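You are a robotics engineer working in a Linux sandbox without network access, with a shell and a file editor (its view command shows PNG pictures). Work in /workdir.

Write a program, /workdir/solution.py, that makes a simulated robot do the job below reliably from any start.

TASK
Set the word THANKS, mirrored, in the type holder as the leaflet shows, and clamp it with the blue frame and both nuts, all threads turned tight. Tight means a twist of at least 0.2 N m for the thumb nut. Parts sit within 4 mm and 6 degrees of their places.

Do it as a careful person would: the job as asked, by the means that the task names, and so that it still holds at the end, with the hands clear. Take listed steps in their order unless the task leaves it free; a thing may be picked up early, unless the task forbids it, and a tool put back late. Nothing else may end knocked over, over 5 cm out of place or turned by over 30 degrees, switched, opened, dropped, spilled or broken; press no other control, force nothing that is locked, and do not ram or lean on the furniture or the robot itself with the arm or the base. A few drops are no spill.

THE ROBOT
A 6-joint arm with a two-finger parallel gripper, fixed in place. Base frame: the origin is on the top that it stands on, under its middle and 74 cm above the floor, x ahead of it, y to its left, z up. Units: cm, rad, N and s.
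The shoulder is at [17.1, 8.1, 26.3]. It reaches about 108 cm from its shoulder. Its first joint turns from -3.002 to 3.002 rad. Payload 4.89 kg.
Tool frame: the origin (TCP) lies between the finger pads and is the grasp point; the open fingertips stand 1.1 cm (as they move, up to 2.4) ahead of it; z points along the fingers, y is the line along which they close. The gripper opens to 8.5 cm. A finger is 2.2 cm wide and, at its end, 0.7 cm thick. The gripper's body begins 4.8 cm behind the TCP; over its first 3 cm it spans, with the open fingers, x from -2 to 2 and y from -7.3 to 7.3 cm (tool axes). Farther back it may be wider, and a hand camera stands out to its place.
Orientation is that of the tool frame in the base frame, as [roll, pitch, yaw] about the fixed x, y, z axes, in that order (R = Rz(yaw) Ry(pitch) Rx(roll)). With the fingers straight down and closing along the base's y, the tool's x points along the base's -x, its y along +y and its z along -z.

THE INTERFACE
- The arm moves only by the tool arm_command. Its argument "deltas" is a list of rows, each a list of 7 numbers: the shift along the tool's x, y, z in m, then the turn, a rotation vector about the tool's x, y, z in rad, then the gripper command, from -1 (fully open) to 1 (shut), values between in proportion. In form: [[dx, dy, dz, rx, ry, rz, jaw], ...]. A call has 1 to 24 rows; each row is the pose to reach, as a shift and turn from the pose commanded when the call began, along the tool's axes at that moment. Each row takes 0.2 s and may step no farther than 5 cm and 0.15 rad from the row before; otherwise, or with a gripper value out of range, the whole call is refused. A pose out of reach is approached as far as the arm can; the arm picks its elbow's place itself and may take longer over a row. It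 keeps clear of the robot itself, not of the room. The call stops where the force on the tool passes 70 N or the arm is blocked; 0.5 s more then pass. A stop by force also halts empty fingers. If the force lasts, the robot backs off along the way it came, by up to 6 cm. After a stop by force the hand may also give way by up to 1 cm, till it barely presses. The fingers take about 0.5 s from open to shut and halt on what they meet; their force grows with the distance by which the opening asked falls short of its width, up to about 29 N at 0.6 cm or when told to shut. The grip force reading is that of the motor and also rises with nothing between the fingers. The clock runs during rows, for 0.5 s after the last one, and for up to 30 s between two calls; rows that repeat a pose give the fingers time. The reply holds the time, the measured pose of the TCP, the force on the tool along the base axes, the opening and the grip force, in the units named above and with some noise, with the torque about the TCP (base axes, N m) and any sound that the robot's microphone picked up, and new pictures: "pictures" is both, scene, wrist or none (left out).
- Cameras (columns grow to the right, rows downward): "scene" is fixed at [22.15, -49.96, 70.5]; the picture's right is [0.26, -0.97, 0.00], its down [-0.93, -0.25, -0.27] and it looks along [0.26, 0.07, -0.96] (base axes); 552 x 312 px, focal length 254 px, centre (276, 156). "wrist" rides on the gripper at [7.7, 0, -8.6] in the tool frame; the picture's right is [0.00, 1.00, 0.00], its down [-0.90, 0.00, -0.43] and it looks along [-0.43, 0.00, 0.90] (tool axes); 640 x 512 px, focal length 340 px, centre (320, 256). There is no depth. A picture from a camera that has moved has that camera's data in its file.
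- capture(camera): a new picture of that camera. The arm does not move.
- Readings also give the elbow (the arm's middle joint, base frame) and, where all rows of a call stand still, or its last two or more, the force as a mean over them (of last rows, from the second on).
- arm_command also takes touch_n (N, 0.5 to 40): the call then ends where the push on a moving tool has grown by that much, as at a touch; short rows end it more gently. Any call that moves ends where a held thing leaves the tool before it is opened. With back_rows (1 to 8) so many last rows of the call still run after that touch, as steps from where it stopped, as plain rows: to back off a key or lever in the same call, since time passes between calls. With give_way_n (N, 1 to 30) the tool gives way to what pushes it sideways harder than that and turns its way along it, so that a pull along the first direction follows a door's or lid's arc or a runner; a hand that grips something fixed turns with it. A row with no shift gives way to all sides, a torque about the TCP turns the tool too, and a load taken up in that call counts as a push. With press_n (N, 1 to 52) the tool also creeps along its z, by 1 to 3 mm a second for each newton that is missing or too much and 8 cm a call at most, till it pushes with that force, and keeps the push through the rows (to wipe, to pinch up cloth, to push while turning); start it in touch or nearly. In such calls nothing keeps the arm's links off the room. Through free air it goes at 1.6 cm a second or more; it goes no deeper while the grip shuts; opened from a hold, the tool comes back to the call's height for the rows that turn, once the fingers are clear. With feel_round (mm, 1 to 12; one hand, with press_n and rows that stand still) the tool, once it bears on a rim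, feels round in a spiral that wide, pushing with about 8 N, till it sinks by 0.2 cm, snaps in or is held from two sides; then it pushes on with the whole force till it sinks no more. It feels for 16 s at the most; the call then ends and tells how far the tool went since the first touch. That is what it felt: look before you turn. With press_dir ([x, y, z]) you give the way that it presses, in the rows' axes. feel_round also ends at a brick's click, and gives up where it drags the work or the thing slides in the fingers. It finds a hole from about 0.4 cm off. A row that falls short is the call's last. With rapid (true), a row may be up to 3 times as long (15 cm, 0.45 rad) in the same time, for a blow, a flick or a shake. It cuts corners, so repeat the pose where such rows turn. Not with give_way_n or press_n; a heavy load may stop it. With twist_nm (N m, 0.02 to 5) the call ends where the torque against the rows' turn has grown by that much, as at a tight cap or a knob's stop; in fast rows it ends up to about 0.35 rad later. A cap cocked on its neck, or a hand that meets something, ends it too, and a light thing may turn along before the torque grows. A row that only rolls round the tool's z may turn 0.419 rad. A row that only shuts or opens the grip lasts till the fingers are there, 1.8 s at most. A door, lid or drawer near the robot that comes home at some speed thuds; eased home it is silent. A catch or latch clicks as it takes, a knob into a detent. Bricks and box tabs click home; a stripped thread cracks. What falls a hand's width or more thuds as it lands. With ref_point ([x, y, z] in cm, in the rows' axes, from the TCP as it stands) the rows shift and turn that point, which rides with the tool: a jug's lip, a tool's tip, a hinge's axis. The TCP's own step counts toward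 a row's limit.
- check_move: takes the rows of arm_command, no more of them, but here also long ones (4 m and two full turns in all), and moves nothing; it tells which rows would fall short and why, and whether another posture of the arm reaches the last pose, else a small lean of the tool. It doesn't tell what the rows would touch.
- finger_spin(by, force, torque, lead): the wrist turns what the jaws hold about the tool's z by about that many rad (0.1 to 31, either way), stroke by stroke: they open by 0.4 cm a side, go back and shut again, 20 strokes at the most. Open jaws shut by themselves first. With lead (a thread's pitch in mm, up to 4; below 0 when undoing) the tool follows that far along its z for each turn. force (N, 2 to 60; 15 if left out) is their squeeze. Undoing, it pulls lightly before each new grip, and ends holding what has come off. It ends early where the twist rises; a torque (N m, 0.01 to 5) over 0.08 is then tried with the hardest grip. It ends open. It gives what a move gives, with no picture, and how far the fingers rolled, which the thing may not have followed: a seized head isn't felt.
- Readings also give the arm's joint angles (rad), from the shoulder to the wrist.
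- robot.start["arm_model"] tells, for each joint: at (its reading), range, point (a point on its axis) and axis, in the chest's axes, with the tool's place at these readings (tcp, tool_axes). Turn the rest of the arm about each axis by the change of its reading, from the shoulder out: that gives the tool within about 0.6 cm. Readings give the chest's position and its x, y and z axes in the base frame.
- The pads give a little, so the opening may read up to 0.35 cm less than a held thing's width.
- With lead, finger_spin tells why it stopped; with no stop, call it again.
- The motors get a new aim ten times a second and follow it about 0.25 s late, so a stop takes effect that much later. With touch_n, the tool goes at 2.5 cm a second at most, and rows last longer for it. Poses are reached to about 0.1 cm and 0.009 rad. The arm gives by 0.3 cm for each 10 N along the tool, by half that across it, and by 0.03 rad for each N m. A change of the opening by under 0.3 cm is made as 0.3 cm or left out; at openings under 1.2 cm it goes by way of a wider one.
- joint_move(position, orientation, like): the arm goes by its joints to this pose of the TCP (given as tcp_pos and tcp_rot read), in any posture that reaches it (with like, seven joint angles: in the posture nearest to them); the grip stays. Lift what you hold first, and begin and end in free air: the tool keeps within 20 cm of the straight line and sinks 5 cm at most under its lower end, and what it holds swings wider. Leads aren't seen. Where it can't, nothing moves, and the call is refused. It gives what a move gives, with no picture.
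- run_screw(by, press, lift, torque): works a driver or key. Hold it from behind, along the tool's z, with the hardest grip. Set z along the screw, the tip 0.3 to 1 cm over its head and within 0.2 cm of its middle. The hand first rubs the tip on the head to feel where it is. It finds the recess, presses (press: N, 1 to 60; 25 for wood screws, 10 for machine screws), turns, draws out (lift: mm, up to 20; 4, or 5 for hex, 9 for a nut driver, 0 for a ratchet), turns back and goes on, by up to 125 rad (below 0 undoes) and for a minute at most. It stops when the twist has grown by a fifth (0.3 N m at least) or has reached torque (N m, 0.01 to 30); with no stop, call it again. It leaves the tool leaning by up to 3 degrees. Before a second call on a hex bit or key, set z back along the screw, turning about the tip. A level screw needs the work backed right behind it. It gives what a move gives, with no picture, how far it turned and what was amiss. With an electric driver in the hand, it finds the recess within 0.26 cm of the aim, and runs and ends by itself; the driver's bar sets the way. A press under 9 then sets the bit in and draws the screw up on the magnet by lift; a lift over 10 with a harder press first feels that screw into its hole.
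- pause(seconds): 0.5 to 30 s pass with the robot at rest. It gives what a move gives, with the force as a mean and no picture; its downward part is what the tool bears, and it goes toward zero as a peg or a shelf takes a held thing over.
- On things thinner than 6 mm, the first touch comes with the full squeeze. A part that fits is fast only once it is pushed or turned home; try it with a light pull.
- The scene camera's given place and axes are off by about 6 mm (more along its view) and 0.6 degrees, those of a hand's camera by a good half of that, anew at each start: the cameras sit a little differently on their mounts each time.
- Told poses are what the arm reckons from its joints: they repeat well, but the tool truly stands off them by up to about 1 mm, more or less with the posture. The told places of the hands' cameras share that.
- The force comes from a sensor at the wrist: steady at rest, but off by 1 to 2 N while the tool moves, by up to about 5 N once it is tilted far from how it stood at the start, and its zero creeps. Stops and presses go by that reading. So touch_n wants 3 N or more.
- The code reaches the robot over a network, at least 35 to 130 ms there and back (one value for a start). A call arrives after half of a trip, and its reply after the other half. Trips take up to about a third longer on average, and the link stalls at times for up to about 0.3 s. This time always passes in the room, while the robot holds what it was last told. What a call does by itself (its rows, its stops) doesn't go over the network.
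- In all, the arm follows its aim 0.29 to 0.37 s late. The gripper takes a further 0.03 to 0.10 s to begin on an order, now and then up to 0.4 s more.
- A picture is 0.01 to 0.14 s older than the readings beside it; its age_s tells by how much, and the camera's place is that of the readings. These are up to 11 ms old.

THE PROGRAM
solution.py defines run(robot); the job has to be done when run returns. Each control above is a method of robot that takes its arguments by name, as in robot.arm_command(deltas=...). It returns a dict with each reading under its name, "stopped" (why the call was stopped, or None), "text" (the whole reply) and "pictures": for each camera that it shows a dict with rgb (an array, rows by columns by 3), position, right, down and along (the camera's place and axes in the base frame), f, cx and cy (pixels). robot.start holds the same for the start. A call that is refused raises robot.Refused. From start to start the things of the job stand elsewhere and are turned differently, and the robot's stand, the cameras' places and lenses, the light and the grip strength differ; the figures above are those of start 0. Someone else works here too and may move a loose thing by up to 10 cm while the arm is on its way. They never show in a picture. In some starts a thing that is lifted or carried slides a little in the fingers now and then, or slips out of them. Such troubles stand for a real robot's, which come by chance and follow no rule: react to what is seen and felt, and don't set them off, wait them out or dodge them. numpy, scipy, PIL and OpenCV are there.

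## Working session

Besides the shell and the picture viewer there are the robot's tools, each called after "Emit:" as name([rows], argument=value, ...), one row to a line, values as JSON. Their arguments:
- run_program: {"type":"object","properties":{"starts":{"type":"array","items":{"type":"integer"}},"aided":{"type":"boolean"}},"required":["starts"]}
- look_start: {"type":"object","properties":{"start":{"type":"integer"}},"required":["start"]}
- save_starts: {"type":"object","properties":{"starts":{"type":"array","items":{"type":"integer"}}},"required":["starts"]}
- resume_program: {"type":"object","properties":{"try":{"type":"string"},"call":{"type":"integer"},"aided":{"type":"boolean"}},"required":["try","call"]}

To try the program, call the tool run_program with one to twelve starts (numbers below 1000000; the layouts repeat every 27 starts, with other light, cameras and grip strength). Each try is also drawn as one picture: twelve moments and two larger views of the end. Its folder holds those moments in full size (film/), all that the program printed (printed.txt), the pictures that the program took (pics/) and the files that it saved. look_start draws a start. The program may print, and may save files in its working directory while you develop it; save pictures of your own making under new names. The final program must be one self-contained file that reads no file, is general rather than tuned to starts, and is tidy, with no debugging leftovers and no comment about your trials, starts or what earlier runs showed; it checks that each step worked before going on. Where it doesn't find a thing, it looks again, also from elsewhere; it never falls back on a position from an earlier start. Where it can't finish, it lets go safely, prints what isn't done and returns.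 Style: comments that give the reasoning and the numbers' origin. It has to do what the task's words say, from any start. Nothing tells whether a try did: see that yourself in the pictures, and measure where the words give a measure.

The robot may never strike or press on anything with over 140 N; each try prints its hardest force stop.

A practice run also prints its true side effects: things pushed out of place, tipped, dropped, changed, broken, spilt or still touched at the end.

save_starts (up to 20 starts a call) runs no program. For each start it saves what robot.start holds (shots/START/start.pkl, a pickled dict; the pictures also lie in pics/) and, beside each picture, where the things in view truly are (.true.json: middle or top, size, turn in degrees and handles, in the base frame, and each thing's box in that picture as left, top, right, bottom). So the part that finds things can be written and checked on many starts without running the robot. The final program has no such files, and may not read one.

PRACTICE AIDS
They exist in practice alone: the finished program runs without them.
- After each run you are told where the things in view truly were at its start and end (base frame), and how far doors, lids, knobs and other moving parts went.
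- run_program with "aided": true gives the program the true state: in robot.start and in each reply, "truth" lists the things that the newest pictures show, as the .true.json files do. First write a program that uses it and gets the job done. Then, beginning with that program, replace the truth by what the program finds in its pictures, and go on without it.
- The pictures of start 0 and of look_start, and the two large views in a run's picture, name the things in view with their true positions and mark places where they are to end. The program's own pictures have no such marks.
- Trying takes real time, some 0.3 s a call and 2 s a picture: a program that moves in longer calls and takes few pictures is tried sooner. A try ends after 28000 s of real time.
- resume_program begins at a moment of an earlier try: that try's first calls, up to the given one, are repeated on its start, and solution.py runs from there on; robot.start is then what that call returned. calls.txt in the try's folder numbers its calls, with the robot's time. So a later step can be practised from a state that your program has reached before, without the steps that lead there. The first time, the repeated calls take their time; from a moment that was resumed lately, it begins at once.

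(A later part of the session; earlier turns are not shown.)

View /workdir/tmp/a.png

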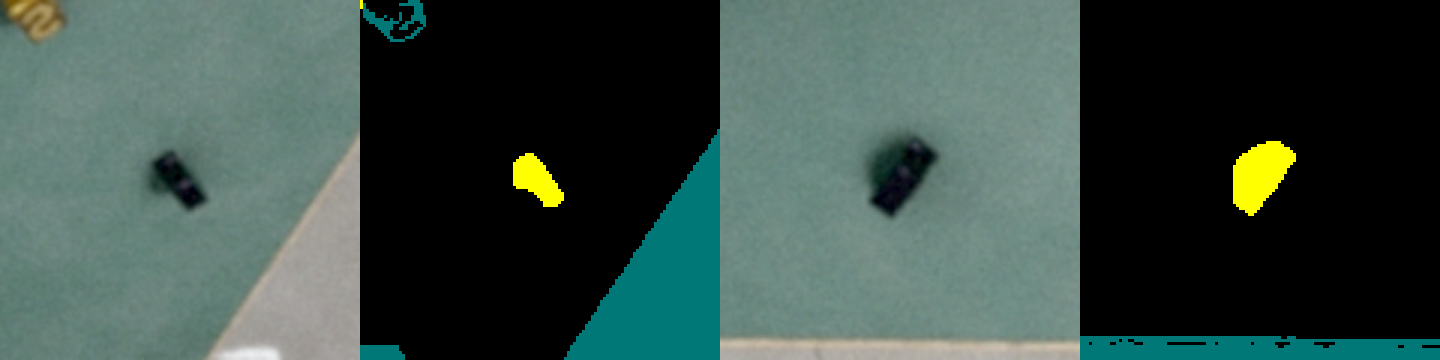

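```bash
cd /workdir && wc -l src/* && cat src/f_small.py
```

```text
   133 src/a_geometry.py
   225 src/b_arm.py
   183 src/c_parts.py
   181 src/d_camera.py
   131 src/e_finding.py
   251 src/f_small.py
   157 src/g_grips.py
   336 src/h_bench.py
   412 src/i_job.py
  2009 total
# ---------------------------------------------------------------- finding the small parts

FACE_CELL = 0.08


def face_pattern(sort):
    """The top of a letter as a small picture, rows along y: 1 on the face, 0 on its ground."""
    size = np.round(np.array([sort.half, BODY_Y]) * 2 / FACE_CELL - 2).astype(int) // 2 * 2 + 1
    fine = np.zeros(size[::-1] * 8, np.uint8)
    lines = [np.round((line / FACE_CELL + size / 2) * 8 - 0.5).astype(np.int32) for line in sort.face]
    cv2.fillPoly(fine, lines, 255)
    small = cv2.resize(fine, tuple(map(int, size)), interpolation=cv2.INTER_AREA).astype(np.float32) / 255
    return cv2.GaussianBlur(small, (0, 0), 0.7)


PATTERNS = {name: face_pattern(sort) for name, sort in SORTS.items() if sort.face}


def face_picture(view, pose, size):
    """The plane of a letter's face as this view shows it.  The blue channel parts face from brass."""
    x, y = np.meshgrid(*[(np.arange(n) - (n - 1) / 2) * FACE_CELL for n in size])
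    return view.sample(view.project(pose @ np.dstack([x, y, np.full(x.shape, FACE_Z)])))[..., 1:].mean(2)


def facing(views, pose, hiders=()):
    """The views that show the face of a letter at this pose, the best first."""
    centre = pose @ [0, 0, FACE_Z]
    merit = [(view.camera.p - centre) @ pose.R[:, 2] / norm(view.camera.p - centre) ** 2 for view in views]
    rim = pose @ np.c_[rectangle(0.8, 0.8), [FACE_Z] * 4]
    return [view for m, view in sorted(zip(merit, views), key=lambda pair: -pair[0])
            if m * norm(view.camera.p - centre) > 0.35 and all(view.shows(p, hiders) for p in rim)]


def likeness(views, sort, pose):
    """How much the face seen at this pose is like the sort's, up to 1."""
    pattern = PATTERNS[sort.name]
    scores = [cv2.matchTemplate(face_picture(view, pose, np.add(pattern.shape[::-1], 2)), pattern,
                                cv2.TM_CCOEFF_NORMED).max() for view in facing(views, pose)[:3]]
    return float(np.mean(scores)) if scores else 0.0


def read_face(views, around, reach, yaws, hiders=()):
    """Look for a face within reach of a pose, in its plane.  Returns (likeness, pose) by letter."""
    views, size = facing(views, around, hiders)[:3], 2 * int((reach + BODY_Y) / FACE_CELL) + 1
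    best = {name: (0.0, around) for name in PATTERNS}
    for yaw in yaws if views else ():
        pose = around @ flat(0, 0, 0, yaw)
        pictures = [face_picture(view, pose, (size, size)) for view in views]
        for name, pattern in PATTERNS.items():
            score = sum(cv2.matchTemplate(p, pattern, cv2.TM_CCOEFF_NORMED) for p in pictures) / len(views)
            _, top, _, cell = cv2.minMaxLoc(score)
            if top > best[name][0]:
                best[name] = (top, pose @ flat(*(cell - (np.array(score.shape[::-1]) - 1) / 2) * FACE_CELL))
    return best


def morphed(mask, operation, size):
    return cv2.morphologyEx(mask.astype(np.uint8), operation, np.ones((size, size), np.uint8)) > 0


def mark_parts(view, table, holder, known):
    """Note, by colour, where a view shows small parts that are not known yet: 1 on them,
    -1 where there is none, 0 where it cannot be told.  `known` is solids by colour."""
    has, light = view.colours, tint(view.image)[2]
    brassy = view.cover(known["brass"] + [(holder, FERRULE)], 2)
    handle = view.cover(placed(holder, HANDLE_SOLIDS), 1) & has["brown"] & ~has["brass"]
    plain = has["green"] | has["wood"] | has["blue"] | handle
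    # A letter's face has the colour of wood; its dark ground closes it in.
    not_brass = has["green"] | ~morphed(~(plain | has["grey"]), cv2.MORPH_CLOSE, 9)
    brass = 1.0 * (has["brass"] & ~plain & ~brassy) - not_brass
    # The holder may be as dark as the spacer is in another light, but the spacer on it is darker still.
    bare = view.cover(placed(holder, HOLDER.solids), 2) & ~view.cover(known["blue"], -2)
    plate = view.cover([(holder, box(12, 2, (PLATE_TOP, PLATE_TOP)))]) & bare & ~brassy
    near = [cv2.GaussianBlur((plate * layer).astype(np.float32), (0, 0), 30) for layer in (light, 1)]
    darker = morphed(plate & (light < near[0] / (near[1] + 1e-6) - 0.25), cv2.MORPH_OPEN, 5)
    unknown = ~(bare | brassy | view.cover(known["steel"], 2)) | darker
    # The floor beyond the table's edge is grey too; only what is much darker stands out against it.
    floor = distance_to(view.ground(), table) > -0.5
    unknown &= ~floor | (light < np.median(np.r_[light[floor & ~view.blocked], 0]) - 0.9)
    steel = 1.0 * ((has["grey"] | has["dark"]) & unknown & ~plain & ~has["brass"]) - (plain | has["brass"])
    # A nut's upright sides mirror the table, a little darker than it is.
    mirrored = has["green"] & (light < np.median(np.r_[light[has["green"]], 0]) - 0.35)
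    masks = dict(brass=brass, steel=np.where(plate & ~darker, -1, steel), nut=steel * ~mirrored,
                 blue=2.0 * has["blue"] - 1)
    view.parts = {colour: (mask * ~view.blocked).astype(np.int8) for colour, mask in masks.items()}


# Ways in which a piece may lie, 20 to 30 degrees apart; half a turn about its own z changes nothing.
# On its side it is tilted by 90 degrees, on the edge of its foot by 103.
LEANS = [turn(*(deg(tilt) * np.array([np.cos(a), np.sin(a), 0])))
         for tilt, count in ((0, 1), (22, 4), (45, 4), (68, 6), (90, 6), (103, 4), (125, 4), (158, 4), (180, 1))
         for a in ring(2 * count)[:count]]


def outline_guesses(views, sort, point, count=8):
    """The poses near a point whose outlines best cover the part in all views."""
    cell, middle = 0.1, np.array([0, 0, 1.1])
    steps = np.arange(-42, 43) * cell
    windows = []
    for view in views:
        away = (view.camera.p - point) / norm(view.camera.p - point)
        u = np.cross(view.camera.R[:, 1], away)
        axes = np.array([u / norm(u), np.cross(away, u) / norm(u), away])
        grid = point + np.dstack(np.meshgrid(steps, steps)) @ axes[:2]
        windows.append((view.camera.p, axes, view.sample(view.project(grid), np.float32(view.parts[sort.colour]))))
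    guesses = []
    for R in (turn(z=yaw) @ lean for lean in LEANS for yaw in ring(30)):
        score, normal, right = 0.0, np.zeros((3, 3)), np.zeros(3)
        for eye, axes, mask in windows:
            shadow = np.zeros((49, 49), np.float32)
            for solid in sort.solids:
                q = (corners(solid) - middle) @ R.T @ axes.T
                q = q[:, :2] / (1 - q[:, 2:] / norm(eye - point)) / cell + 24
                cv2.fillConvexPoly(shadow, cv2.convexHull((q * 8).astype(np.int32)), 1, shift=3)
            _, top, _, at = cv2.minMaxLoc(cv2.matchTemplate(mask, shadow, cv2.TM_CCORR))
            score += top
            # The piece's middle is the point nearest to the rays through its outlines.
            ray = point + (np.array(at) - 18) * cell @ axes[:2] - eye
            across = np.eye(3) - np.outer(ray, ray) / (ray @ ray)
            normal, right = normal + across, right + across @ eye
        centre = np.linalg.solve(normal + 1e-3 * np.eye(3), right + 1e-3 * point)
        guesses.append((score, Pose(centre - R @ middle, R)))
    chosen = []
    for _, pose in sorted(guesses, key=lambda g: -g[0]):
        if all(np.trace(pose.R.T @ other.R) < 2.8 for other in chosen):   # over 25 degrees apart
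            chosen.append(pose)
            if len(chosen) == count:
                break
    return chosen


def outline_share(views, shape, pose):
    """How well the outline at this pose and the part's colour cover each other, up to 1."""
    shares = []
    for view in views:
        mask, solids = view.parts["nut" if shape.name == "nut" else shape.colour], placed(pose, shape.solids)
        inner, outer = view.cover(solids), view.cover(solids, 5)
        rim = outer & ~inner
        if inner.any() and rim.any():
            shares.append(1 - (mask[inner] < 0).mean() - (mask[rim] > 0).mean())
    return float(np.mean(shares)) if shares else 0.0


FREELY = np.array([0.3, 0.3, 0.3, 0.2, 0.2, 0.2])   # how far a guess may be off, any way
SURE = 0.7   # the merit above which a part counts as recognised


def edge_share(views, shape, pose, hiders=()):
    """The share of a part's edges that the views show at this pose."""
    met = np.concatenate([Match(view, shape, pose, 2, hiders).agreement() for view in views])
    return float(met.mean()) if len(met) >= 20 else 0.0


def unrest(shape, pose, solids):
    """By how much, beyond the fit's error, a part would sink into the table and the things on it, or float."""
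    points = pose @ shape.points
    gap = min(points[:, 2].min(), gap_between(points, solids))
    return max(-gap - 0.12, gap - 0.2, 0)


def fitted(views, shape, guess, spread, hiders):
    """Fit a small part and judge it: by its edges, by its face or else its outline, and by how it rests."""
    pose, _ = fit(views, shape, guess, spread, (6, 4, 3, 2, 2), hiders)
    if shape.name in PATTERNS:
        other = likeness(views, shape, pose)
    else:
        other = outline_share(views, shape, pose)
    return Piece(shape, pose, (edge_share(views, shape, pose, hiders) + other - unrest(shape, pose, hiders)) / 2)


def stood(views, piece, levels, hiders):
    """A piece that seems to stand nearly upright on a level does so exactly."""
    level = min(levels, key=lambda z: abs(z - piece.pose.p[2]))
    if piece.pose.tilt > deg(7) or abs(level - piece.pose.p[2]) > 0.3:
        return piece
    return fitted(views, piece.shape, piece.pose.levelled().at_height(level), lying(0.3, 0.1), hiders)


def best_of(pieces):
    return max(pieces, key=lambda piece: piece.merit, default=None)


def likely_letters(reading):
    """The two letters that a face is most like, if it is like any."""
    ranked = sorted(reading.items(), key=lambda item: -item[1][0])[:2]
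    return [(SORTS[name], pose) for name, (score, pose) in ranked if score > 0.5]


def examine_letter(views, point, levels, hiders):
    """The letter near a point, from close views.  Most stand upright on a known level, some
    lean.  A face turned sideways mirrors the table too dimly to be read, and gives a blank."""
    found = [fitted(views, sort, guess, lying(0.3, 0.1), hiders) for level in levels
             for sort, guess in likely_letters(read_face(views, flat(*point[:2], level), 1.8, ring(60), hiders))]
    if found and best_of(found).merit > SURE:
        return best_of(found)
    middling = BLANKS["K"]
    rough = [fitted(views, middling, guess, FREELY, hiders) for guess in outline_guesses(views, middling, point)]
    yaws = np.add.outer([0, np.pi], deg([-18, -12, -6, 0, 6, 12, 18])).ravel()
    for pose in (piece.pose for piece in rough if piece.pose.tilt < deg(60)):
        for sort, guess in likely_letters(read_face(views, pose, 0.6, yaws, hiders)):
            found.append(fitted(views, sort, fit(views, sort, guess, FREELY, (6, 4, 3, 3), hiders)[0], FREELY, hiders))
    if not found or best_of(found).merit < SURE:
        found = [fitted(views, blank, piece.pose, FREELY, hiders)
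                 for piece in sorted(rough, key=lambda piece: -piece.merit)[:4] for blank in BLANKS.values()]
    return stood(views, best_of(found), levels, hiders)


def examine_spacer(views, point, levels, hiders):
    """The black spacer shows little but its outline, so of poses that fit about equally
    well, one in which it can lie still is taken."""
    sort = SORTS["spacer"]
    found = [stood(views, fitted(views, sort, guess, FREELY, hiders), levels, hiders)
             for guess in outline_guesses(views, sort, point)]
    return max(found, key=lambda piece: piece.merit + 0.05 * (abs(piece.pose.R[2, [0, 2]]).max() > np.cos(deg(6))))


def examine_nut(views, point, levels, hiders):
    upright = [fit(views, NUT, flat(*point[:2], level), lying(0.8, 1e-4), (20, 14, 10, 8), hiders)[0] for level in levels]
    found = [fitted(views, NUT, pose, lying(0.3, 1e-4), hiders) for pose in upright]
    found += [fitted(views, WHOLE_NUT, pose @ Pose(UP * NUT_HIGH, turn(x=np.pi)), lying(0.3, 1e-4), hiders)
              for pose in upright]   # upside down
    if best_of(found).merit < SURE:   # it may lean on something, or stand on its rim
        on_rim = [flat(*point[:2], level + NUT_RADIUS, yaw) @ Pose([-0.8, 0, 0], turn(y=np.pi / 2))
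                  for level in levels[:2] for yaw in ring(12)]
        for pose in [piece.pose for piece in found] + on_rim:
            guess, _ = fit(views, NUT, pose, FREELY, (12, 10, 8, 8, 6), hiders)
            found.append(stood(views, fitted(views, WHOLE_NUT, guess, FREELY, hiders), levels, hiders))
    nut = best_of(found)
    return Piece(NUT, nut.pose @ flat(0, 0, 0, heading(nut.pose.R[2])), nut.merit)   # turned till its y is level


def examine_steel(views, point, levels, hiders):
    """A nut may look as dark as the spacer, and the spacer's top as light as a nut."""
    nut = examine_nut(views, point, levels, hiders)
    return nut if nut.merit > 0.78 else best_of([nut, examine_spacer(views, point, levels, hiders)])


def examine_frame(views, point, levels, hiders):
    """The frame lies on the table or on its rest, or at a slant on whatever it fell on."""
    top, found = TopView(views, (), *np.add.outer(point[:2], [-28, 28])), []
    for level in (0, FRAME_LAID, 2.3, 3.4):
        _, guess = top.search(FRAME_LOOKS, np.linalg.norm(top.places - point[:2], axis=2) < 14, level)
        for roll, reaches in itertools.product((0, 0.5, -0.5), ((24, 16, 12, 8), (10, 8))):
            pose, _ = fit(views, FRAME, guess @ Pose(R=turn(x=roll)), [1, 1, 1, 0.1, 0.1, 0.1], reaches, hiders)
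            found.append(fitted(views, FRAME, pose, FREELY, hiders))
    for _ in range(2):   # on a steep frame, upper and lower edges are easily taken for each other
        best = best_of(found).pose
        found += [fitted(views, FRAME, best.nudged([0, y, z, roll, 0, 0]), FREELY, hiders)
                  for y, z, roll in itertools.product((-0.2, 0.2), (-0.25, 0.25), (-0.25, 0, 0.25))]
    level = stood(views, best_of(found), levels + [FRAME_LAID], hiders)
    return level if level.merit > best_of(found).merit - 0.1 else best_of(found)
```

```bash
cd /workdir && cat src/h_bench.py
```

```text
# ---------------------------------------------------------------- knowing the bench

# From here the hand camera sees the whole table: x, y, z, the camera's side, and a lean away from it.
SURVEY = [(26, -58, 32, 0, 0.35), (22, -68, 30, 0, 0), (27, -22, 30, 0, 0), (44, -22, 30, 0.4, 0),
          (44, -60, 30, 0, 0), (38, -75, 30, 2.0, 0.25), (16, -78, 30, 1.57, 0.25)]
OVER_ALL = 27.5     # the leaflet, the tallest thing, is 26.5 high
WIDE_BERTH = 1.3    # kept from the leaflet, which the lightest touch would shift
LIKELY = 0.25       # a spot of this rank is worth a close look

Spot = collections.namedtuple("Spot", "rank colour point")
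# By colour: how a spot is examined, in how many views, from what distance.
CLOSE_LOOKS = dict(brass=(examine_letter, 2, 8.5), steel=(examine_steel, 3, 8.5), blue=(examine_frame, 3, 20))


class Bench:
    """What is known of the table, and the moves and looks that keep it known."""

    def __init__(self, robot):
        self.arm, self.mount, self.table_tint = Arm(robot), TOLD_MOUNT, None
        self.table = self.holder = self.board = self.leaflet = self.frame_rest = None
        self.map = TopView([])                      # its cells are those of the next two
        self.table_room = self.floor_room = None    # how far round a cell the table, or the board, is bare
        self.loose = []      # pieces that lie about
        self.spots = []      # places where the last views suggest more of them
        self.set = []        # pieces in the holder, in its frame
        self.held = None     # the piece in the fingers, in the tool's frame
        self.grip = None     # how it was taken
        self.missed = {}     # by name: where a piece was when it went missing
        self.surveys, self.lowest, self.holder_sure = 0, OVER_ALL, False

    # ---- obstacles

    def tall(self, margin=WIDE_BERTH):
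        return grown([(self.leaflet @ pose, solid) for pose, solid in LEAFLET_SOLIDS], margin) if self.leaflet else []

    def large(self):
        things = (self.holder, HOLDER.solids), (self.board, BOARD.solids), (self.frame_rest, REST_SOLIDS)
        return [(pose, solid) for pose, solids in things if pose for solid in solids]

    def set_solids(self):
        return [solid for piece in self.set for solid in piece.carried_by(self.holder).solids]

    def pieces(self):
        return self.loose + [piece.carried_by(self.holder) for piece in self.set]

    def solids(self, but=None, margin=WIDE_BERTH):
        small = [solid for piece in self.loose if piece is not but for solid in piece.solids] + self.set_solids()
        small += [(flat(*spot.point[:2]), box(1.6, 1.6, (0, 3))) for spot in self.spots if spot.rank > LIKELY]
        small += [(Pose(place), box(1, 1, 1)) for place in self.arm.stalls]
        return self.tall(margin) + self.large() + grown(small, GAP)

    def hiders(self, point=None, within=7):
        """What may stand between the camera and the table, or near a part at this point."""
        solids = self.tall(0)[:1] + [(Pose(), PEDESTAL)]
        if point is not None:
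            others = [solid for piece in self.pieces() if norm(piece.centre - point) > 0.5 for solid in piece.solids]
            solids += [(pose, solid) for pose, solid in grown(self.large() + others, -0.03)
                       if distance_to(pose.inv() @ point, solid) < within]
        return solids

    def crowding(self, tool, width):
        """A cost for fingers that come down close to anything, known or not."""
        outside = tool @ [[0, side * (width / 2 + 2), fingertip(width)] for side in (1, -1)]
        return sum(0.3 * max(1 - self.floor_room[self.map.cell(point)], 0) for point in outside)

    def free_places(self, shape):
        """Where to put a part down: the frame on its rest, others on one of three bare spots
        of the table, near the holder and at a handy reach."""
        if shape is FRAME:
            return [self.frame_rest @ flat(0, 0, FRAME_LAID, yaw) for yaw in FRAME.turns]
        taken = [piece.centre for piece in self.loose] + [spot.point for spot in self.spots] + self.arm.stalls
        places = self.map.places
        reach = np.linalg.norm(places - SHOULDER[:2], axis=2)
        room, chosen = np.minimum(self.table_room, self.map.depth_in(~self.map.covered(self.tall(7)))), []
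        for point in taken:
            room = np.minimum(room, np.linalg.norm(places - point[:2], axis=2) - 1.5)
        for _ in range(3):
            merit = np.minimum(room, 6.5) - 0.02 * np.linalg.norm(places - self.holder.p[:2], axis=2)
            merit -= 0.2 * np.maximum(abs(reach - 62) - 14, 0)
            chosen.append(places[np.unravel_index(merit.argmax(), merit.shape)])
            room = room * (np.linalg.norm(places - chosen[-1], axis=2) > 9)
        return [flat(*place, 0, yaw) for place in chosen for yaw in ring(8)]

    # ---- moving

    def move(self, target, step, **options):
        """A straight move that minds the held piece.  Tells whether a touch ended it."""
        stopped = self.arm.line(target, step, **options)
        if self.held:
            if stopped:
                self.arm.wait()
            if self.arm.opening < 0.4:   # no part is taken by less than 0.8
                piece, self.held = self.held.carried_by(self.arm.tool), None
                self.arm.line(self.arm.tool.shifted(UP * 3))
                self.miss(piece, "slipped out of the fingers")
        if stopped and not options:
            raise Mishap("the arm was stopped on its way")
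        return bool(stopped)

    def rise(self):
        """Straight up, till the fingers are over everything.  Where that would bring the
        elbow to the mast, the wrist leans outward on the way."""
        start, room = self.arm.tool, Room([])
        ends = [tool_from_wrist(start.at_height(max(start.p[2], 33)).p, Posture(start).wrist + [pitch, 0, 0])
                for pitch in (0, 0.15, 0.3, 0.45)]
        self.move(max(ends, key=lambda end: min(room.clearance(end, WIDE), 2.5) - 6 * slant(end)), 3.0)

    def travel_room(self):
        return Room(self.solids(), self.lowest)

    def reach(self, target):
        """Go through free air to a pose above the things; tells whether there was a way."""
        room, load = self.travel_room(), np.zeros((0, 3))
        if self.held:
            load = np.vstack([pose @ corners(solid) for pose, solid in self.held.solids])
        way = route(self.arm.tool, target, lambda tool: room.clearance(tool, self.arm.opening, load))
        for pose in way:
            self.move(pose, 3.0 if self.held else 4.5)
        return bool(way)

    def go(self, target):
        if not self.reach(target):
            raise Mishap("there is no clear way for the arm")

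    # ---- looking

    def look(self):
        self.arm.wait(2, pictures="wrist")
        view = View(self.arm.reply["pictures"]["wrist"], self.arm.tool, self.arm.opening, self.mount)
        if self.table_tint is not None:
            view.colours = colours(view.image, self.table_tint)
        return view

    def look_from(self, poses):
        """Views from those of the poses that can be reached."""
        room = self.travel_room()
        self.arm.set_opening(WIDE)
        return [self.look() for pose in poses if room.clearance(pose, WIDE) > 0.6 and self.reach(pose)]

    def look_at(self, point, count, distance=8.5, before=(), facing=np.zeros(3)):
        """Views with the point that far ahead of the TCP, each from a new side, and as
        near as can be to the way `facing`."""
        views, room, poses = list(before), self.travel_room(), []
        for wrist in itertools.product((0, 0.2, -0.2, 0.45, -0.45), (0, 0.25, -0.25, 0.5, -0.5), ring(12, -2.88)):
            R = tool_from_wrist(point, wrist).R
            poses.append(tool_from_wrist(point - R @ [4.3 - 0.45 * distance, 0, distance], wrist))

        def way(camera):
            return (camera.p - point) / norm(camera.p - point)

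        def cost(pose):
            seen_from = way(pose @ self.mount)
            alike = max((seen_from @ way(view.camera) - np.cos(deg(40)) for view in views), default=0)
            rolling = abs(Posture(pose).wrist[2] - Posture(self.arm.tool).wrist[2])
            return 1.5 * slant(pose) + 0.15 * rolling + 10 * max(alike, 0) - 4 * seen_from @ facing

        for _ in range(count):
            free = (pose for pose in sorted(poses, key=cost) if room.clearance(pose, WIDE) > 0.7
                    and not hidden(point[None], (pose @ self.mount).p, self.tall(1))[0])
            views += self.look_from(itertools.islice(free, 1))
        return views

    def survey(self):
        """Look over the whole table, each time from other places, and find the large things."""
        shift, turning = [([0, 0], 0), ([4, 3], 0.5), ([-3, 5], -0.5)][self.surveys % 3]
        views = self.look_from(Pose([x + shift[0], y + shift[1], z], fingers_down(yaw + turning) @ turn(y=-lean))
                               for x, y, z, yaw, lean in SURVEY)
        self.surveys += 1
        self.table_tint = table_tint(views)
        for view in views:
            view.colours = colours(view.image, self.table_tint)
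        top = self.find_scenery(views)
        holder = self.find(top, HOLDER, HOLDER_LOOKS, 0)
        self.holder, self.holder_sure = holder or self.holder, bool(holder)
        return top

    def find_scenery(self, views):
        """Find table, leaflet and board; returns the views laid together."""
        top = TopView(views)
        self.table = top.table()
        self.leaflet = self.find(top, LEAFLET, LEAFLET_LOOKS, 5) or self.leaflet
        top = TopView(views, self.hiders())
        self.board = self.find(top, BOARD, BOARD_LOOKS, 0) or self.board
        return top

    def find(self, top, shape, looks, margin, level=0.0):
        """A large thing's pose, or None.  True matches score over 0.8, others under 0.6."""
        score, guess = top.search(looks, top.inside(self.table) > margin, level)
        pose, _ = fit(top.views, shape, guess, lying(1.5, 0.1), (12, 8, 6, 4, 3), top.hiders)
        note("find", shape.name, round(score, 2), round(_, 2), pose)  #D
        return pose if score > 0.62 else None

    def draw_map(self, top):
        """Note where the table is bare, and where small parts seem to lie."""
        self.table_room = top.depth_in(top.share("green", 0) > 0.4)
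        self.floor_room = top.depth_in(self.floor(top) > 0.4)
        self.loose = [piece for piece in self.loose if piece.shape not in BLANKS.values()]   # worth a new look
        self.spots = []
        self.note_spots(top)

    def floor(self, top):
        board = top.covered(placed(self.board, BOARD.solids), 0.5) if self.board else 0
        return np.maximum(top.share("green", 0), top.share("wood", BOARD_FLOOR) * board).astype(np.float32)

    def mark(self, views):
        known = collections.defaultdict(list, brass=placed(self.frame_rest, REST_SOLIDS))   # its wood, in shade
        for piece in self.pieces():
            known[piece.shape.colour] += piece.solids
        for view in views:
            mark_parts(view, self.table, self.holder, known)
        return views

    def note_spots(self, top):
        self.mark(top.views)
        inside, small = top.inside(self.table), [solid for piece in self.pieces() for solid in piece.solids]
        never = top.covered(self.tall(0)[1:2] + [(Pose(), PEDESTAL)], 0.6) | (inside < 0.3)
        floor = np.maximum(self.floor(top), top.covered(self.large() + small, 0.5) | (inside < 1))
        raised = top.covered(self.set_solids(), 1.0)
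        # The parts are laid out within half a metre of the holder; other things lie farther off.
        found = [Spot(rank * np.interp(norm(point - self.holder.p), (48, 60), (1, 0.3)), colour, point)
                 for colour in ("brass", "steel") for rank, point in top.spots(colour, floor, raised)
                 if not never[top.cell(point)]]
        found, self.spots = sorted(found + self.spots, key=lambda spot: -spot.rank), []
        for spot in found:
            if all(norm((spot.point - other.point)[:2]) > 2 for other in self.spots if other.colour == spot.colour):
                self.spots.append(spot)

    def take_stock(self):
        """Find the large things, calibrate the camera on holder and frame, and map the table."""
        self.rise()
        for attempt in range(3):
            top = self.survey()
            frame = self.find(top, FRAME, FRAME_LOOKS, 0, FRAME_LAID)
            note("survey", self.holder, frame, self.leaflet, self.board)  #D
            if not (self.holder_sure and frame) or (attempt < 2 and not (self.leaflet and self.board)):
                continue
            self.lowest = TRAVEL
            close = self.look_from(tool_from_wrist(self.holder.p + UP * 14, [0, 0, roll]) for roll in (-2.3, -0.8, 0.8, 2.3))
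            views = top.views + close
            self.mount, (self.holder, frame) = calibrate(views, [(HOLDER, self.holder), (FRAME, frame)])
            met = [fit([view], HOLDER, self.holder, lying(0.01, 1e-4), (2,))[1] for view in close]
            note("calibrated", TOLD_MOUNT.step_to(self.mount), np.round(met, 2), self.holder)  #D
            if len(met) > 1 and min(met) > 0.45:
                break
        else:
            raise Trouble("the holder and the frame were not both found")
        self.frame_rest, self.loose = frame.at_height(0), [Piece(FRAME, frame, 1.0)]
        self.draw_map(self.find_scenery(views))

    def refit(self, views):
        """Leaflet and board once more: close views place the edges that are near to a part best."""
        if self.leaflet:
            self.leaflet = fit(views, LEAFLET, self.leaflet, lying(0.5, 0.02), (8, 6, 4, 3))[0]
        if self.board:
            self.board = fit(views, BOARD, self.board, lying(0.3, 0.01), (8, 6, 4, 3), self.hiders())[0]

    def survey_again(self):
        for _ in range(3):
            top = self.survey()
            if self.holder_sure:
                self.draw_map(top)
                return top
        raise Trouble("the holder was not found again")

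    # ---- the small parts

    def miss(self, piece, why):
        """Give up what is known of a piece, and the present try.  Its last place is worth a
        close look even if nothing shows there from afar: it may lie on top of its like."""
        self.loose = [other for other in self.loose if other is not piece]
        self.missed[piece.name] = piece.centre
        self.spots.append(Spot(LIKELY / 3, piece.shape.colour, np.minimum(piece.centre, [np.inf, np.inf, 3])))
        raise Mishap(f"the {piece.name} {why}")

    def examine(self, spot):
        """Take a close look at a spot and note what lies there."""
        self.spots = [other for other in self.spots if other is not spot]
        method, count, distance = CLOSE_LOOKS[spot.colour]
        views, hiders = self.mark(self.look_at(spot.point, count, distance)), self.hiders(spot.point, distance)
        if len(views) < 2:
            return
        levels = [0.0, BOARD_FLOOR]
        if distance_to(self.holder.inv() @ spot.point, box(12.5, 3, 9)) < 0:
            levels += [PLATE_TOP, NUT_SEAT, POCKET_FLOOR + FACE_Z]
        piece = method(views, spot.point, levels, hiders)
        is_blank = piece.shape in BLANKS.values()
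        if (is_blank or piece.merit < SURE) and (piece.merit > 0.5 or spot.rank > LIKELY):
            point = piece.centre if piece.merit > 0.5 else spot.point
            for side in (1, -1):   # its ends show best how it lies
                views = self.look_at(point, 1, distance, views, side * piece.pose.R[:, 2])
            piece = method(self.mark(views), point, levels, hiders)
        note("examined", spot.colour, round(spot.rank, 2), piece)  #D
        # A letter that stands and still cannot be read may be a spare one, and is left alone.
        if piece.merit > 0.64 and not (piece.shape in BLANKS.values() and piece.pose.tilt < 0.1):
            self.refit(views)
            self.loose = [other for other in self.loose if norm(other.centre - piece.centre) > 1.2
                          and (other.shape is not piece.shape or piece.name in ("nut", "letter"))] + [piece]
            self.spots = [other for other in self.spots if norm((other.point - piece.centre)[:2]) > 2]

    def examine_round(self, piece):
        """Examine the likely spots that may be in the way of the fingers at a piece."""
        while spots := [spot for spot in self.spots if spot.rank > LIKELY and norm(spot.point - piece.centre) < 6.5]:
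            self.examine(spots[0])

    def known(self, shape):
        return best_of([piece for piece in self.loose if piece.shape is shape])

    def locate(self, shape):
        """A loose part: from what is known, from a look round the place where it went
        missing, or from new surveys.  For a letter, it may be a blank that has to be
        stood up before it can be read."""
        last = self.missed.pop(shape.name, self.missed.pop("letter", None))

        def promise(spot):   # nothing gets much over 10 cm from where it was
            return spot.rank * (4 if last is not None and norm(spot.point - last) < 13 else 1)

        for search in range(3):
            if search:
                top = self.survey_again()
                if shape is FRAME:
                    _, seen = top.search(FRAME_LOOKS, top.inside(self.table) > 0, FRAME_LAID)
                    self.spots.append(Spot(1.0, FRAME.colour, seen.p))
            elif last is not None and shape is not FRAME:
                self.note_spots(TopView(self.look_at(np.r_[last[:2], 1.5], 3, 18), self.hiders()))
            for _ in range(11):
                spots = [spot for spot in self.spots
                         if spot.colour == shape.colour and promise(spot) > LIKELY / (1 + 2 * search)]
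                if self.known(shape) or self.known(BLANKS.get(shape.name)) or not spots:
                    break
                self.examine(max(spots, key=promise))
            blanks = [piece for piece in self.loose if piece.shape in BLANKS.values() and shape.name in BLANKS]
            if self.known(shape) or blanks:
                return self.known(shape) or min(blanks, key=lambda piece: abs(piece.shape.half - shape.half))
        raise Trouble(f"the {shape.name} was not found")
```

```bash
cd /workdir && cat src/d_camera.py && cat dev.py && cat tmp/h2.py
```

```text
# ---------------------------------------------------------------- the hand camera

CAMERA_TILT = np.arctan2(0.43, 0.9025)
TOLD_MOUNT = Pose([7.68, 0, -8.6], turn(y=-CAMERA_TILT) @ turn(z=np.pi / 2))


def hand_boxes(opening):
    """What the camera sees of the fingers and their links, in the tool frame."""
    o, tip = opening / 2, fingertip(opening)
    parts = [(1.1, (o, o + 0.7), (tip - 4.3, tip)), (1.1, (o + 0.3, o + 1.25), (tip - 4.3, tip - 1.2)),
             (1.6, (o, o + 2.4), (tip - 7, tip - 3.9)), (1.6, (o, o + 4), (-7.5, tip - 4.7)),
             (1.6, (o, 7.3), (-7.5, -4.5)), (2.0, (0, o), (-7.5, -5.2))]
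    return [box(x, (s * y[0], s * y[1]), z) for x, y, z in parts for s in (1, -1)]


def hidden(points, eye, solids):
    """Which points have a box between them and the eye."""
    out = np.zeros(len(points), bool)
    for pose, solid in solids:
        start, way = (points - pose.p) @ pose.R, (eye - points) @ pose.R + 1e-9
        low, high = (solid[0] + 0.004 - start) / way, (solid[1] - 0.004 - start) / way
        enter, leave = np.minimum(low, high).max(1), np.maximum(low, high).min(1)
        out |= (enter < leave) & (leave > 0) & (enter < 1)
    return out


class View:
    """A picture of the hand camera and where it was taken."""

    def __init__(self, picture, tool, opening, mount):
        self.image = picture["rgb"].astype(np.float32)
        self.f, self.centre = picture["f"], np.array([picture["cx"], picture["cy"]]) - 0.5
        self.size = np.array(self.image.shape[1::-1])
        self.tool, self.hand = tool, placed(tool, hand_boxes(opening))
        self.colours, self.parts = {}, {}
        self.remount(mount)

    def remount(self, mount):
        self.camera = self.tool @ mount
        self.blocked = self.cover(self.hand, 5)

    def in_blue(self):
        """The same view with nothing in it but the blue of the frame."""
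        view = copy.copy(self)
        view.image = np.dstack([np.maximum(self.image[..., 2] - self.image[..., 1], 0)] * 3)
        return view

    def project(self, points):
        q = (np.asarray(points) - self.camera.p) @ self.camera.R
        return self.centre + self.f * q[..., :2] / np.maximum(q[..., 2:], 0.5)

    def ground(self):
        """For each pixel: the x and y at which its ray meets the table's level."""
        slopes = (np.dstack(np.meshgrid(*map(np.arange, self.size))) - self.centre) / self.f
        rays = slopes @ self.camera.R[:, :2].T + self.camera.R[:, 2]
        return self.camera.p[:2] + rays[..., :2] * self.camera.p[2] / np.maximum(-rays[..., 2:], 1e-3)

    def in_picture(self, pixels, margin=4):
        return ((pixels > margin) & (pixels < self.size - 1 - margin)).all(-1)

    def shows(self, point, hiders=()):
        point = np.reshape(point, (1, 3))
        return bool(self.in_picture(self.project(point), 15)[0]
                    and not hidden(point, self.camera.p, self.hand + list(hiders))[0])

    def sample(self, pixels, image=None, method=cv2.INTER_LINEAR):
        pixels = pixels.astype(np.float32)
        return cv2.remap(self.image if image is None else image, pixels[..., 0], pixels[..., 1], method,
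                         borderMode=cv2.BORDER_REPLICATE)

    def cover(self, solids, grow=0):
        """The mask of the pixels that these boxes fill, grown or shrunk by so many."""
        mask = np.zeros(self.image.shape[:2], np.uint8)
        for pose, solid in solids:
            hull = cv2.convexHull(np.round(self.project(pose @ corners(solid)) * 8).astype(np.int32))
            cv2.fillConvexPoly(mask, hull, 1, shift=3)
        return (cv2.dilate if grow > 0 else cv2.erode)(mask, np.ones((2 * abs(grow) + 1,) * 2, np.uint8)) > 0


class Match:
    """A shape's edges looked up in a view, within `reach` pixels across each edge."""

    def __init__(self, view, shape, pose, reach, hiders=(), least_kind=0):
        points, ways = pose @ shape.edges[:, :3], shape.edges[:, 3:] @ pose.R.T
        aside = np.cross(ways, points - view.camera.p)
        points = points + aside * (shape.aside / (np.linalg.norm(aside, axis=1) + 1e-9))[:, None]
        pixels = view.project(points)
        keep = (shape.kind >= least_kind) & view.in_picture(pixels, reach + 3)
        keep &= ~hidden(points, view.camera.p, placed(pose, shape.hides) + view.hand + list(hiders))
        points, ways, pixels, self.kind = points[keep], ways[keep], pixels[keep], shape.kind[keep]
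        self.miss = self.weight = np.zeros(0)
        self.by_pose = self.by_camera = np.zeros((0, 6))
        if not keep.any():
            return
        along = view.project(points + 0.01 * ways) - pixels
        along /= np.linalg.norm(along, axis=1, keepdims=True) + 1e-9
        across = np.c_[along[:, 1], -along[:, 0]]   # to the left of the edge, as seen
        steps = np.arange(-reach - 2, reach + 2.01, 0.5)
        line = pixels[:, None] + steps[None, :, None] * across[:, None]
        profile = sum(view.sample(line + side * along[:, None], method=cv2.INTER_CUBIC) for side in (-1.2, 0, 1.2)) / 3
        slope = 2 * gaussian_filter1d(profile, 1.2, axis=1, order=1, mode="nearest")
        strength = np.where(self.kind[:, None] == 2, slope.sum(2) / np.sqrt(3), np.linalg.norm(slope, axis=2))
        inner = strength[:, 1:-1]
        peaks = (inner >= strength[:, :-2]) & (inner > strength[:, 2:]) & (abs(steps[1:-1]) <= reach)
        merit = inner * peaks * np.exp(-(steps[1:-1] / reach) ** 2)
        rows, best = np.arange(len(points)), merit.argmax(1) + 1
        a, b, c = (strength[rows, best + i] for i in (-1, 0, 1))
        found = merit.max(1) > 0
        self.miss = np.where(found, steps[best] + 0.25 * (a - c) / np.minimum(a - 2 * b + c, -1e-6), 0.0)
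        self.weight = found * np.clip((b - 2) / (2 + 0.08 * profile.mean((1, 2))), 0, 1)
        # How the edge moves across itself with a shift and turn of the part or the camera.
        q = (points - view.camera.p) @ view.camera.R
        g = view.f / q[:, 2:] * np.c_[across, -(across * q[:, :2]).sum(1) / q[:, 2]]
        self.by_camera = -np.c_[g, np.cross(q, g)]
        g = g @ view.camera.R.T
        self.by_pose = np.c_[g, np.cross(points - pose.p, g)]

    def agreement(self):
        """For each edge sample: 1 where a clear edge lies right on it."""
        return self.weight * np.exp(-(self.miss / 1.0) ** 2)


def robust_step(slopes, misses, weights, offset, spread, reach):
    """The least-squares step that outliers cannot pull far; `offset` is how far the
    unknowns already are from what was expected, within about `spread`."""
    step, scale = np.zeros(len(spread)), max(0.5, reach / 3)
    for i in range(4):
        # Neighbouring samples err together, so each counts as good to a pixel only.
        w = weights / (1 + ((misses - slopes @ step) / (scale * (2 if i == 0 else 1))) ** 2)
        step = np.linalg.solve(slopes.T @ (slopes * w[:, None]) + np.diag(1 / spread ** 2),
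                               slopes.T @ (w * misses) - offset / spread ** 2)
    return step


def lying(shift, turning):
    """How well a thing's pose is known when it lies on a level of known height."""
    return np.array([shift, shift, 1e-3, 1e-4, 1e-4, turning])


def fit(views, shape, start, spread, reaches, hiders=(), axes=np.eye(3)):
    """Pull a shape onto the edges in the views, the search narrowing as `reaches` says.
    `spread` is the start's uncertainty along and about `axes`.  Returns the pose and
    the share of the bold edges that were met."""
    pose, basis = start, np.kron(np.eye(2), axes)
    for reach in reaches:
        matches = [Match(view, shape, pose, reach, hiders, int(reach > 3)) for view in views]
        offset = np.r_[pose.p - start.p, turn_of(pose.R @ start.R.T)] @ basis
        step = basis @ robust_step(
            np.vstack([m.by_pose for m in matches]) @ basis, np.concatenate([m.miss for m in matches]),
            np.concatenate([m.weight for m in matches]), offset, np.asarray(spread, float), reach)
        pose = Pose(pose.p + step[:3], turn(*step[3:]) @ pose.R)
    met = np.concatenate([Match(view, shape, pose, 2, hiders, 1).agreement() for view in views])
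    return pose, float(met.mean()) if len(met) >= 12 else 0.0


def calibrate(views, things):
    """Find the camera's true place on the hand, which is some 5 mm off the told one.
    `things` are pairs of shape and rough pose, lying at known heights; only the right
    mount makes all views agree on them.  Returns the mount and the things' poses."""
    mount, poses = TOLD_MOUNT, [pose for _, pose in things]
    spread = np.r_[[0.4] * 3, [0.008] * 3, np.tile(lying(3.0, 0.3), len(things))]
    for reach in (24, 16, 12, 12, 8, 8, 6, 4, 3, 2, 2):
        slopes, misses, weights = [], [], []
        for view in views:
            view.remount(mount)
            for i, (shape, _) in enumerate(things):
                m = Match(view, shape, poses[i], reach, least_kind=int(reach > 3))
                block = np.zeros((len(m.miss), len(spread)))
                block[:, :6], block[:, 6 + 6 * i:12 + 6 * i] = m.by_camera, m.by_pose
                slopes.append(block)
                misses.append(m.miss)
                weights.append(m.weight)
        offset = np.r_[TOLD_MOUNT.step_to(mount), np.zeros(6 * len(things))]
        step = robust_step(np.vstack(slopes), np.concatenate(misses), np.concatenate(weights), offset, spread, reach)
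        mount = mount.nudged(step[:6])
        poses = [Pose(pose.p + s[:3], turn(*s[3:]) @ pose.R) for pose, s in zip(poses, step[6:].reshape(-1, 6))]
    for view in views:
        view.remount(mount)
    return mount, poses


"""offline helpers"""
import glob, pickle, os, sys, time
from PIL import Image
from vw import grid
src=''.join(open(f).read() for f in sorted(glob.glob('/workdir/src/*.py')))
note=lambda *a:None
exec(compile(src,'solution_all','exec'))
def load(f,mount=None):
    d=pickle.load(open(f,'rb'))
    tool=Pose(d['tcp_pos'],Rotation.from_euler('xyz',d['tcp_rot']).as_matrix())
    v=View(d['pictures']['wrist'],tool,d['opening'],mount or TOLD_MOUNT); v.d=d; v.name=f
    return v
def gam(a): return (255*(np.clip(a,0,255)/255.)**0.75).astype(np.uint8)
def overlay(v,items,s=2,bx=None):
    x0,y0,x1,y1=bx or (0,0,640,512)
    im=cv2.resize(gam(v.image[y0:y1,x0:x1]),None,fx=s,fy=s,interpolation=cv2.INTER_CUBIC)
    for shape,pose in items:
        P=pose@shape.edges[:,:3]; P=P[~hidden(P,v.camera.p,placed(pose,shape.hides)+v.hand)]
        for u in (v.project(P)-[x0,y0]+0.5)*s-0.5:
            if abs(u).max()<1e4: cv2.circle(im,(int(u[0]*16),int(u[1]*16)),8,(255,0,0),-1,cv2.LINE_AA,4)
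    return im
def around(v,p,h=50):
    u=np.clip(v.project(p).astype(int),h,[640-h,512-h]); return (u[0]-h,u[1]-h,u[0]+h,u[1]+h)
def truths(run):
    T={}
    for f in sorted(glob.glob(run+'/v*_s*.pkl')):
        for t in pickle.load(open(f,'rb'))['truth']:
            T[t['name'] if 'nut' not in t['name'] else ('nut',round(t['centre'][0]/3),round(t['centre'][1]/3))]=t
    return T
def tpose(t):
    n=t['name']; p=flat(*t['centre'][:2],t['foot_top_z'][0],deg(t['yaw']))
    if n=='type holder': return p@Pose([0,-5.25,0])
    if n=='type board': return p@flat(0,0,0,np.pi/2)
    if n=='leaflet': return p@Pose([0,-9.65,0])
    return p
RUNS=[f'runs/008_start{s}' for s in (2,5,9,10,11,13,14,18,22,23,26)]
def mount_of(run): return Pose(*pickle.load(open(run+'/mount.pk','rb')))
def closeups(run):
    m=mount_of(run); tt=table_tint([load(f) for f in sorted(glob.glob(run+'/v*_s?.pkl'))]); out={}
    for f in sorted(glob.glob(run+'/v*_p*.pkl')):
        tag=f.split('_p')[-1][:-5]; v=load(f,m); v.colours=colours(v.image,tt); out.setdefault(tag,[]).append(v)
    for tag,V in out.items():
        t=[t for t in V[-1].d['truth'] if t['name'].split()[-1]==tag]
        if t: yield tag,V,min(t,key=lambda t:norm(np.array(t['centre'])-V[-1].tool.p))
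def rec(run,n):
    run=run if run.startswith('runs/') else 'runs/'+run
    f=f'{run}/v{n:04d}.pkl'; d=pickle.load(open(f,'rb')); v=load(f,Pose(*d['mount']))
    if d['tint'] is not None: v.colours=colours(v.image,d['tint'])
    v.holder=d['holder'] and Pose(*d['holder']); v.held=None
    if d['held']:
        sh=dict(SORTS,nut=NUT,frame=FRAME)[d['held'][0]]; v.held=Piece(sh,v.tool@Pose(*d['held'][1:]))
    return v
class _FakeRobot:
    def __init__(s,d): s.start=d
def bench_of(run):
    """A bench as after take_stock's map, from a run's first views."""
    run=run if run.startswith('runs/') else 'runs/'+run
    n=[int(l.split()[0]) for l in open(run+'/notes.txt') if ' calibrated ' in l][-1]
    fs=sorted(glob.glob(run+'/v*.pkl')); later=[f for f in fs if int(f[-8:-4])>n][0]; d=pickle.load(open(later,'rb'))
    b=Job(_FakeRobot(d)); b.mount=Pose(*d['mount']); b.table_tint=d['tint']; b.holder=Pose(*d['holder'])
    views=[load(f,b.mount) for f in fs if int(f[-8:-4])<=n]
    for v in views: v.colours=colours(v.image,b.table_tint)
    top=b.find_scenery(views); fr=b.find(top,FRAME,FRAME_LOOKS,0,FRAME_LAID)
    b.frame_rest,b.loose,b.lowest=fr.at_height(0),[Piece(FRAME,fr,1.0)],TRAVEL
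    b.draw_map(top); b.views=views
    return b
def state_bench(run,n):
    """A bench with the state recorded with view n."""
    run=run if run.startswith('runs/') else 'runs/'+run
    d=pickle.load(open(f'{run}/v{n:04d}.pkl','rb')); st=d['state']; P=lambda q:q and Pose(*q)
    b=Job(_FakeRobot(d)); b.mount=Pose(*d['mount']); b.table_tint=d['tint']; b.holder=P(d['holder'])
    b.board,b.leaflet,b.frame_rest,b.lowest=P(st['board']),P(st['leaflet']),P(st['frame_rest']),TRAVEL
    def sh(name,half): return min(BLANKS.values(),key=lambda s:abs(s.half-half)) if name=='letter' else dict(SORTS,nut=NUT,frame=FRAME)[name]
    b.loose,b.set=[[Piece(sh(a,h),Pose(p,R),0.8) for a,h,p,R in st[k]] for k in ('loose','set')]
    first=[rec(run,int(f[-8:-4])) for f in sorted(glob.glob(run+'/v*.pkl'))[:7]]
    for v in first: v.remount(b.mount); v.colours=colours(v.image,b.table_tint)
    top=TopView(first); b.map=top
    t=top.table()
    if t.shape==(2,2): b.table=t
    else: b.on_table=t
    b.table_room=top.depth_in(top.share("green", 0) > 0.4); b.floor_room=top.depth_in(b.floor(top) > 0.4)
    return b
def views_of(run,lo,hi):
    run=run if run.startswith('runs/') else 'runs/'+run
    return [rec(run,n) for n in sorted(int(f[-8:-4]) for f in glob.glob(run+'/v*.pkl')) if lo<=n<=hi]
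def fm(p): return '%s@(%.1f,%.1f,%.2f y%.0f t%.0f) m%.2f'%(p.name,*p.pose.p,np.degrees(p.pose.yaw),np.degrees(p.pose.tilt),p.merit)
def sheet(ims,f,w=4):
    ims=list(ims)
    while len(ims)%w: ims.append(ims[0]*0)
    Image.fromarray(np.vstack([np.hstack(ims[i:i+w]) for i in range(0,len(ims),w)])).save(f)
def parts_im(v,c,bx,s=2):
    m=v.parts[c][bx[1]:bx[3],bx[0]:bx[2]]; im=np.dstack([(m>0)*255,(m==0)*120+(m>0)*255,(m==0)*120]).astype(np.uint8)
    return cv2.resize(im,None,fx=s,fy=s,interpolation=cv2.INTER_NEAREST)
import sys; sys.path.insert(0,'/workdir')
from dev import *
b=bench_of('031_start125'); print(b.table)
for s in b.spots:
    if s.colour=='steel': print(round(s.rank,3),s.point.round(1),end='; ')
p=np.array([2.6,-86.3,1.1]); ims=[]
for v in b.views:
    if v.shows(p):
        bx=around(v,p,60); ims+= [overlay(v,[],3,bx),parts_im(v,'steel',bx,3)]
sheet(ims,'tmp/a.png',4)
```

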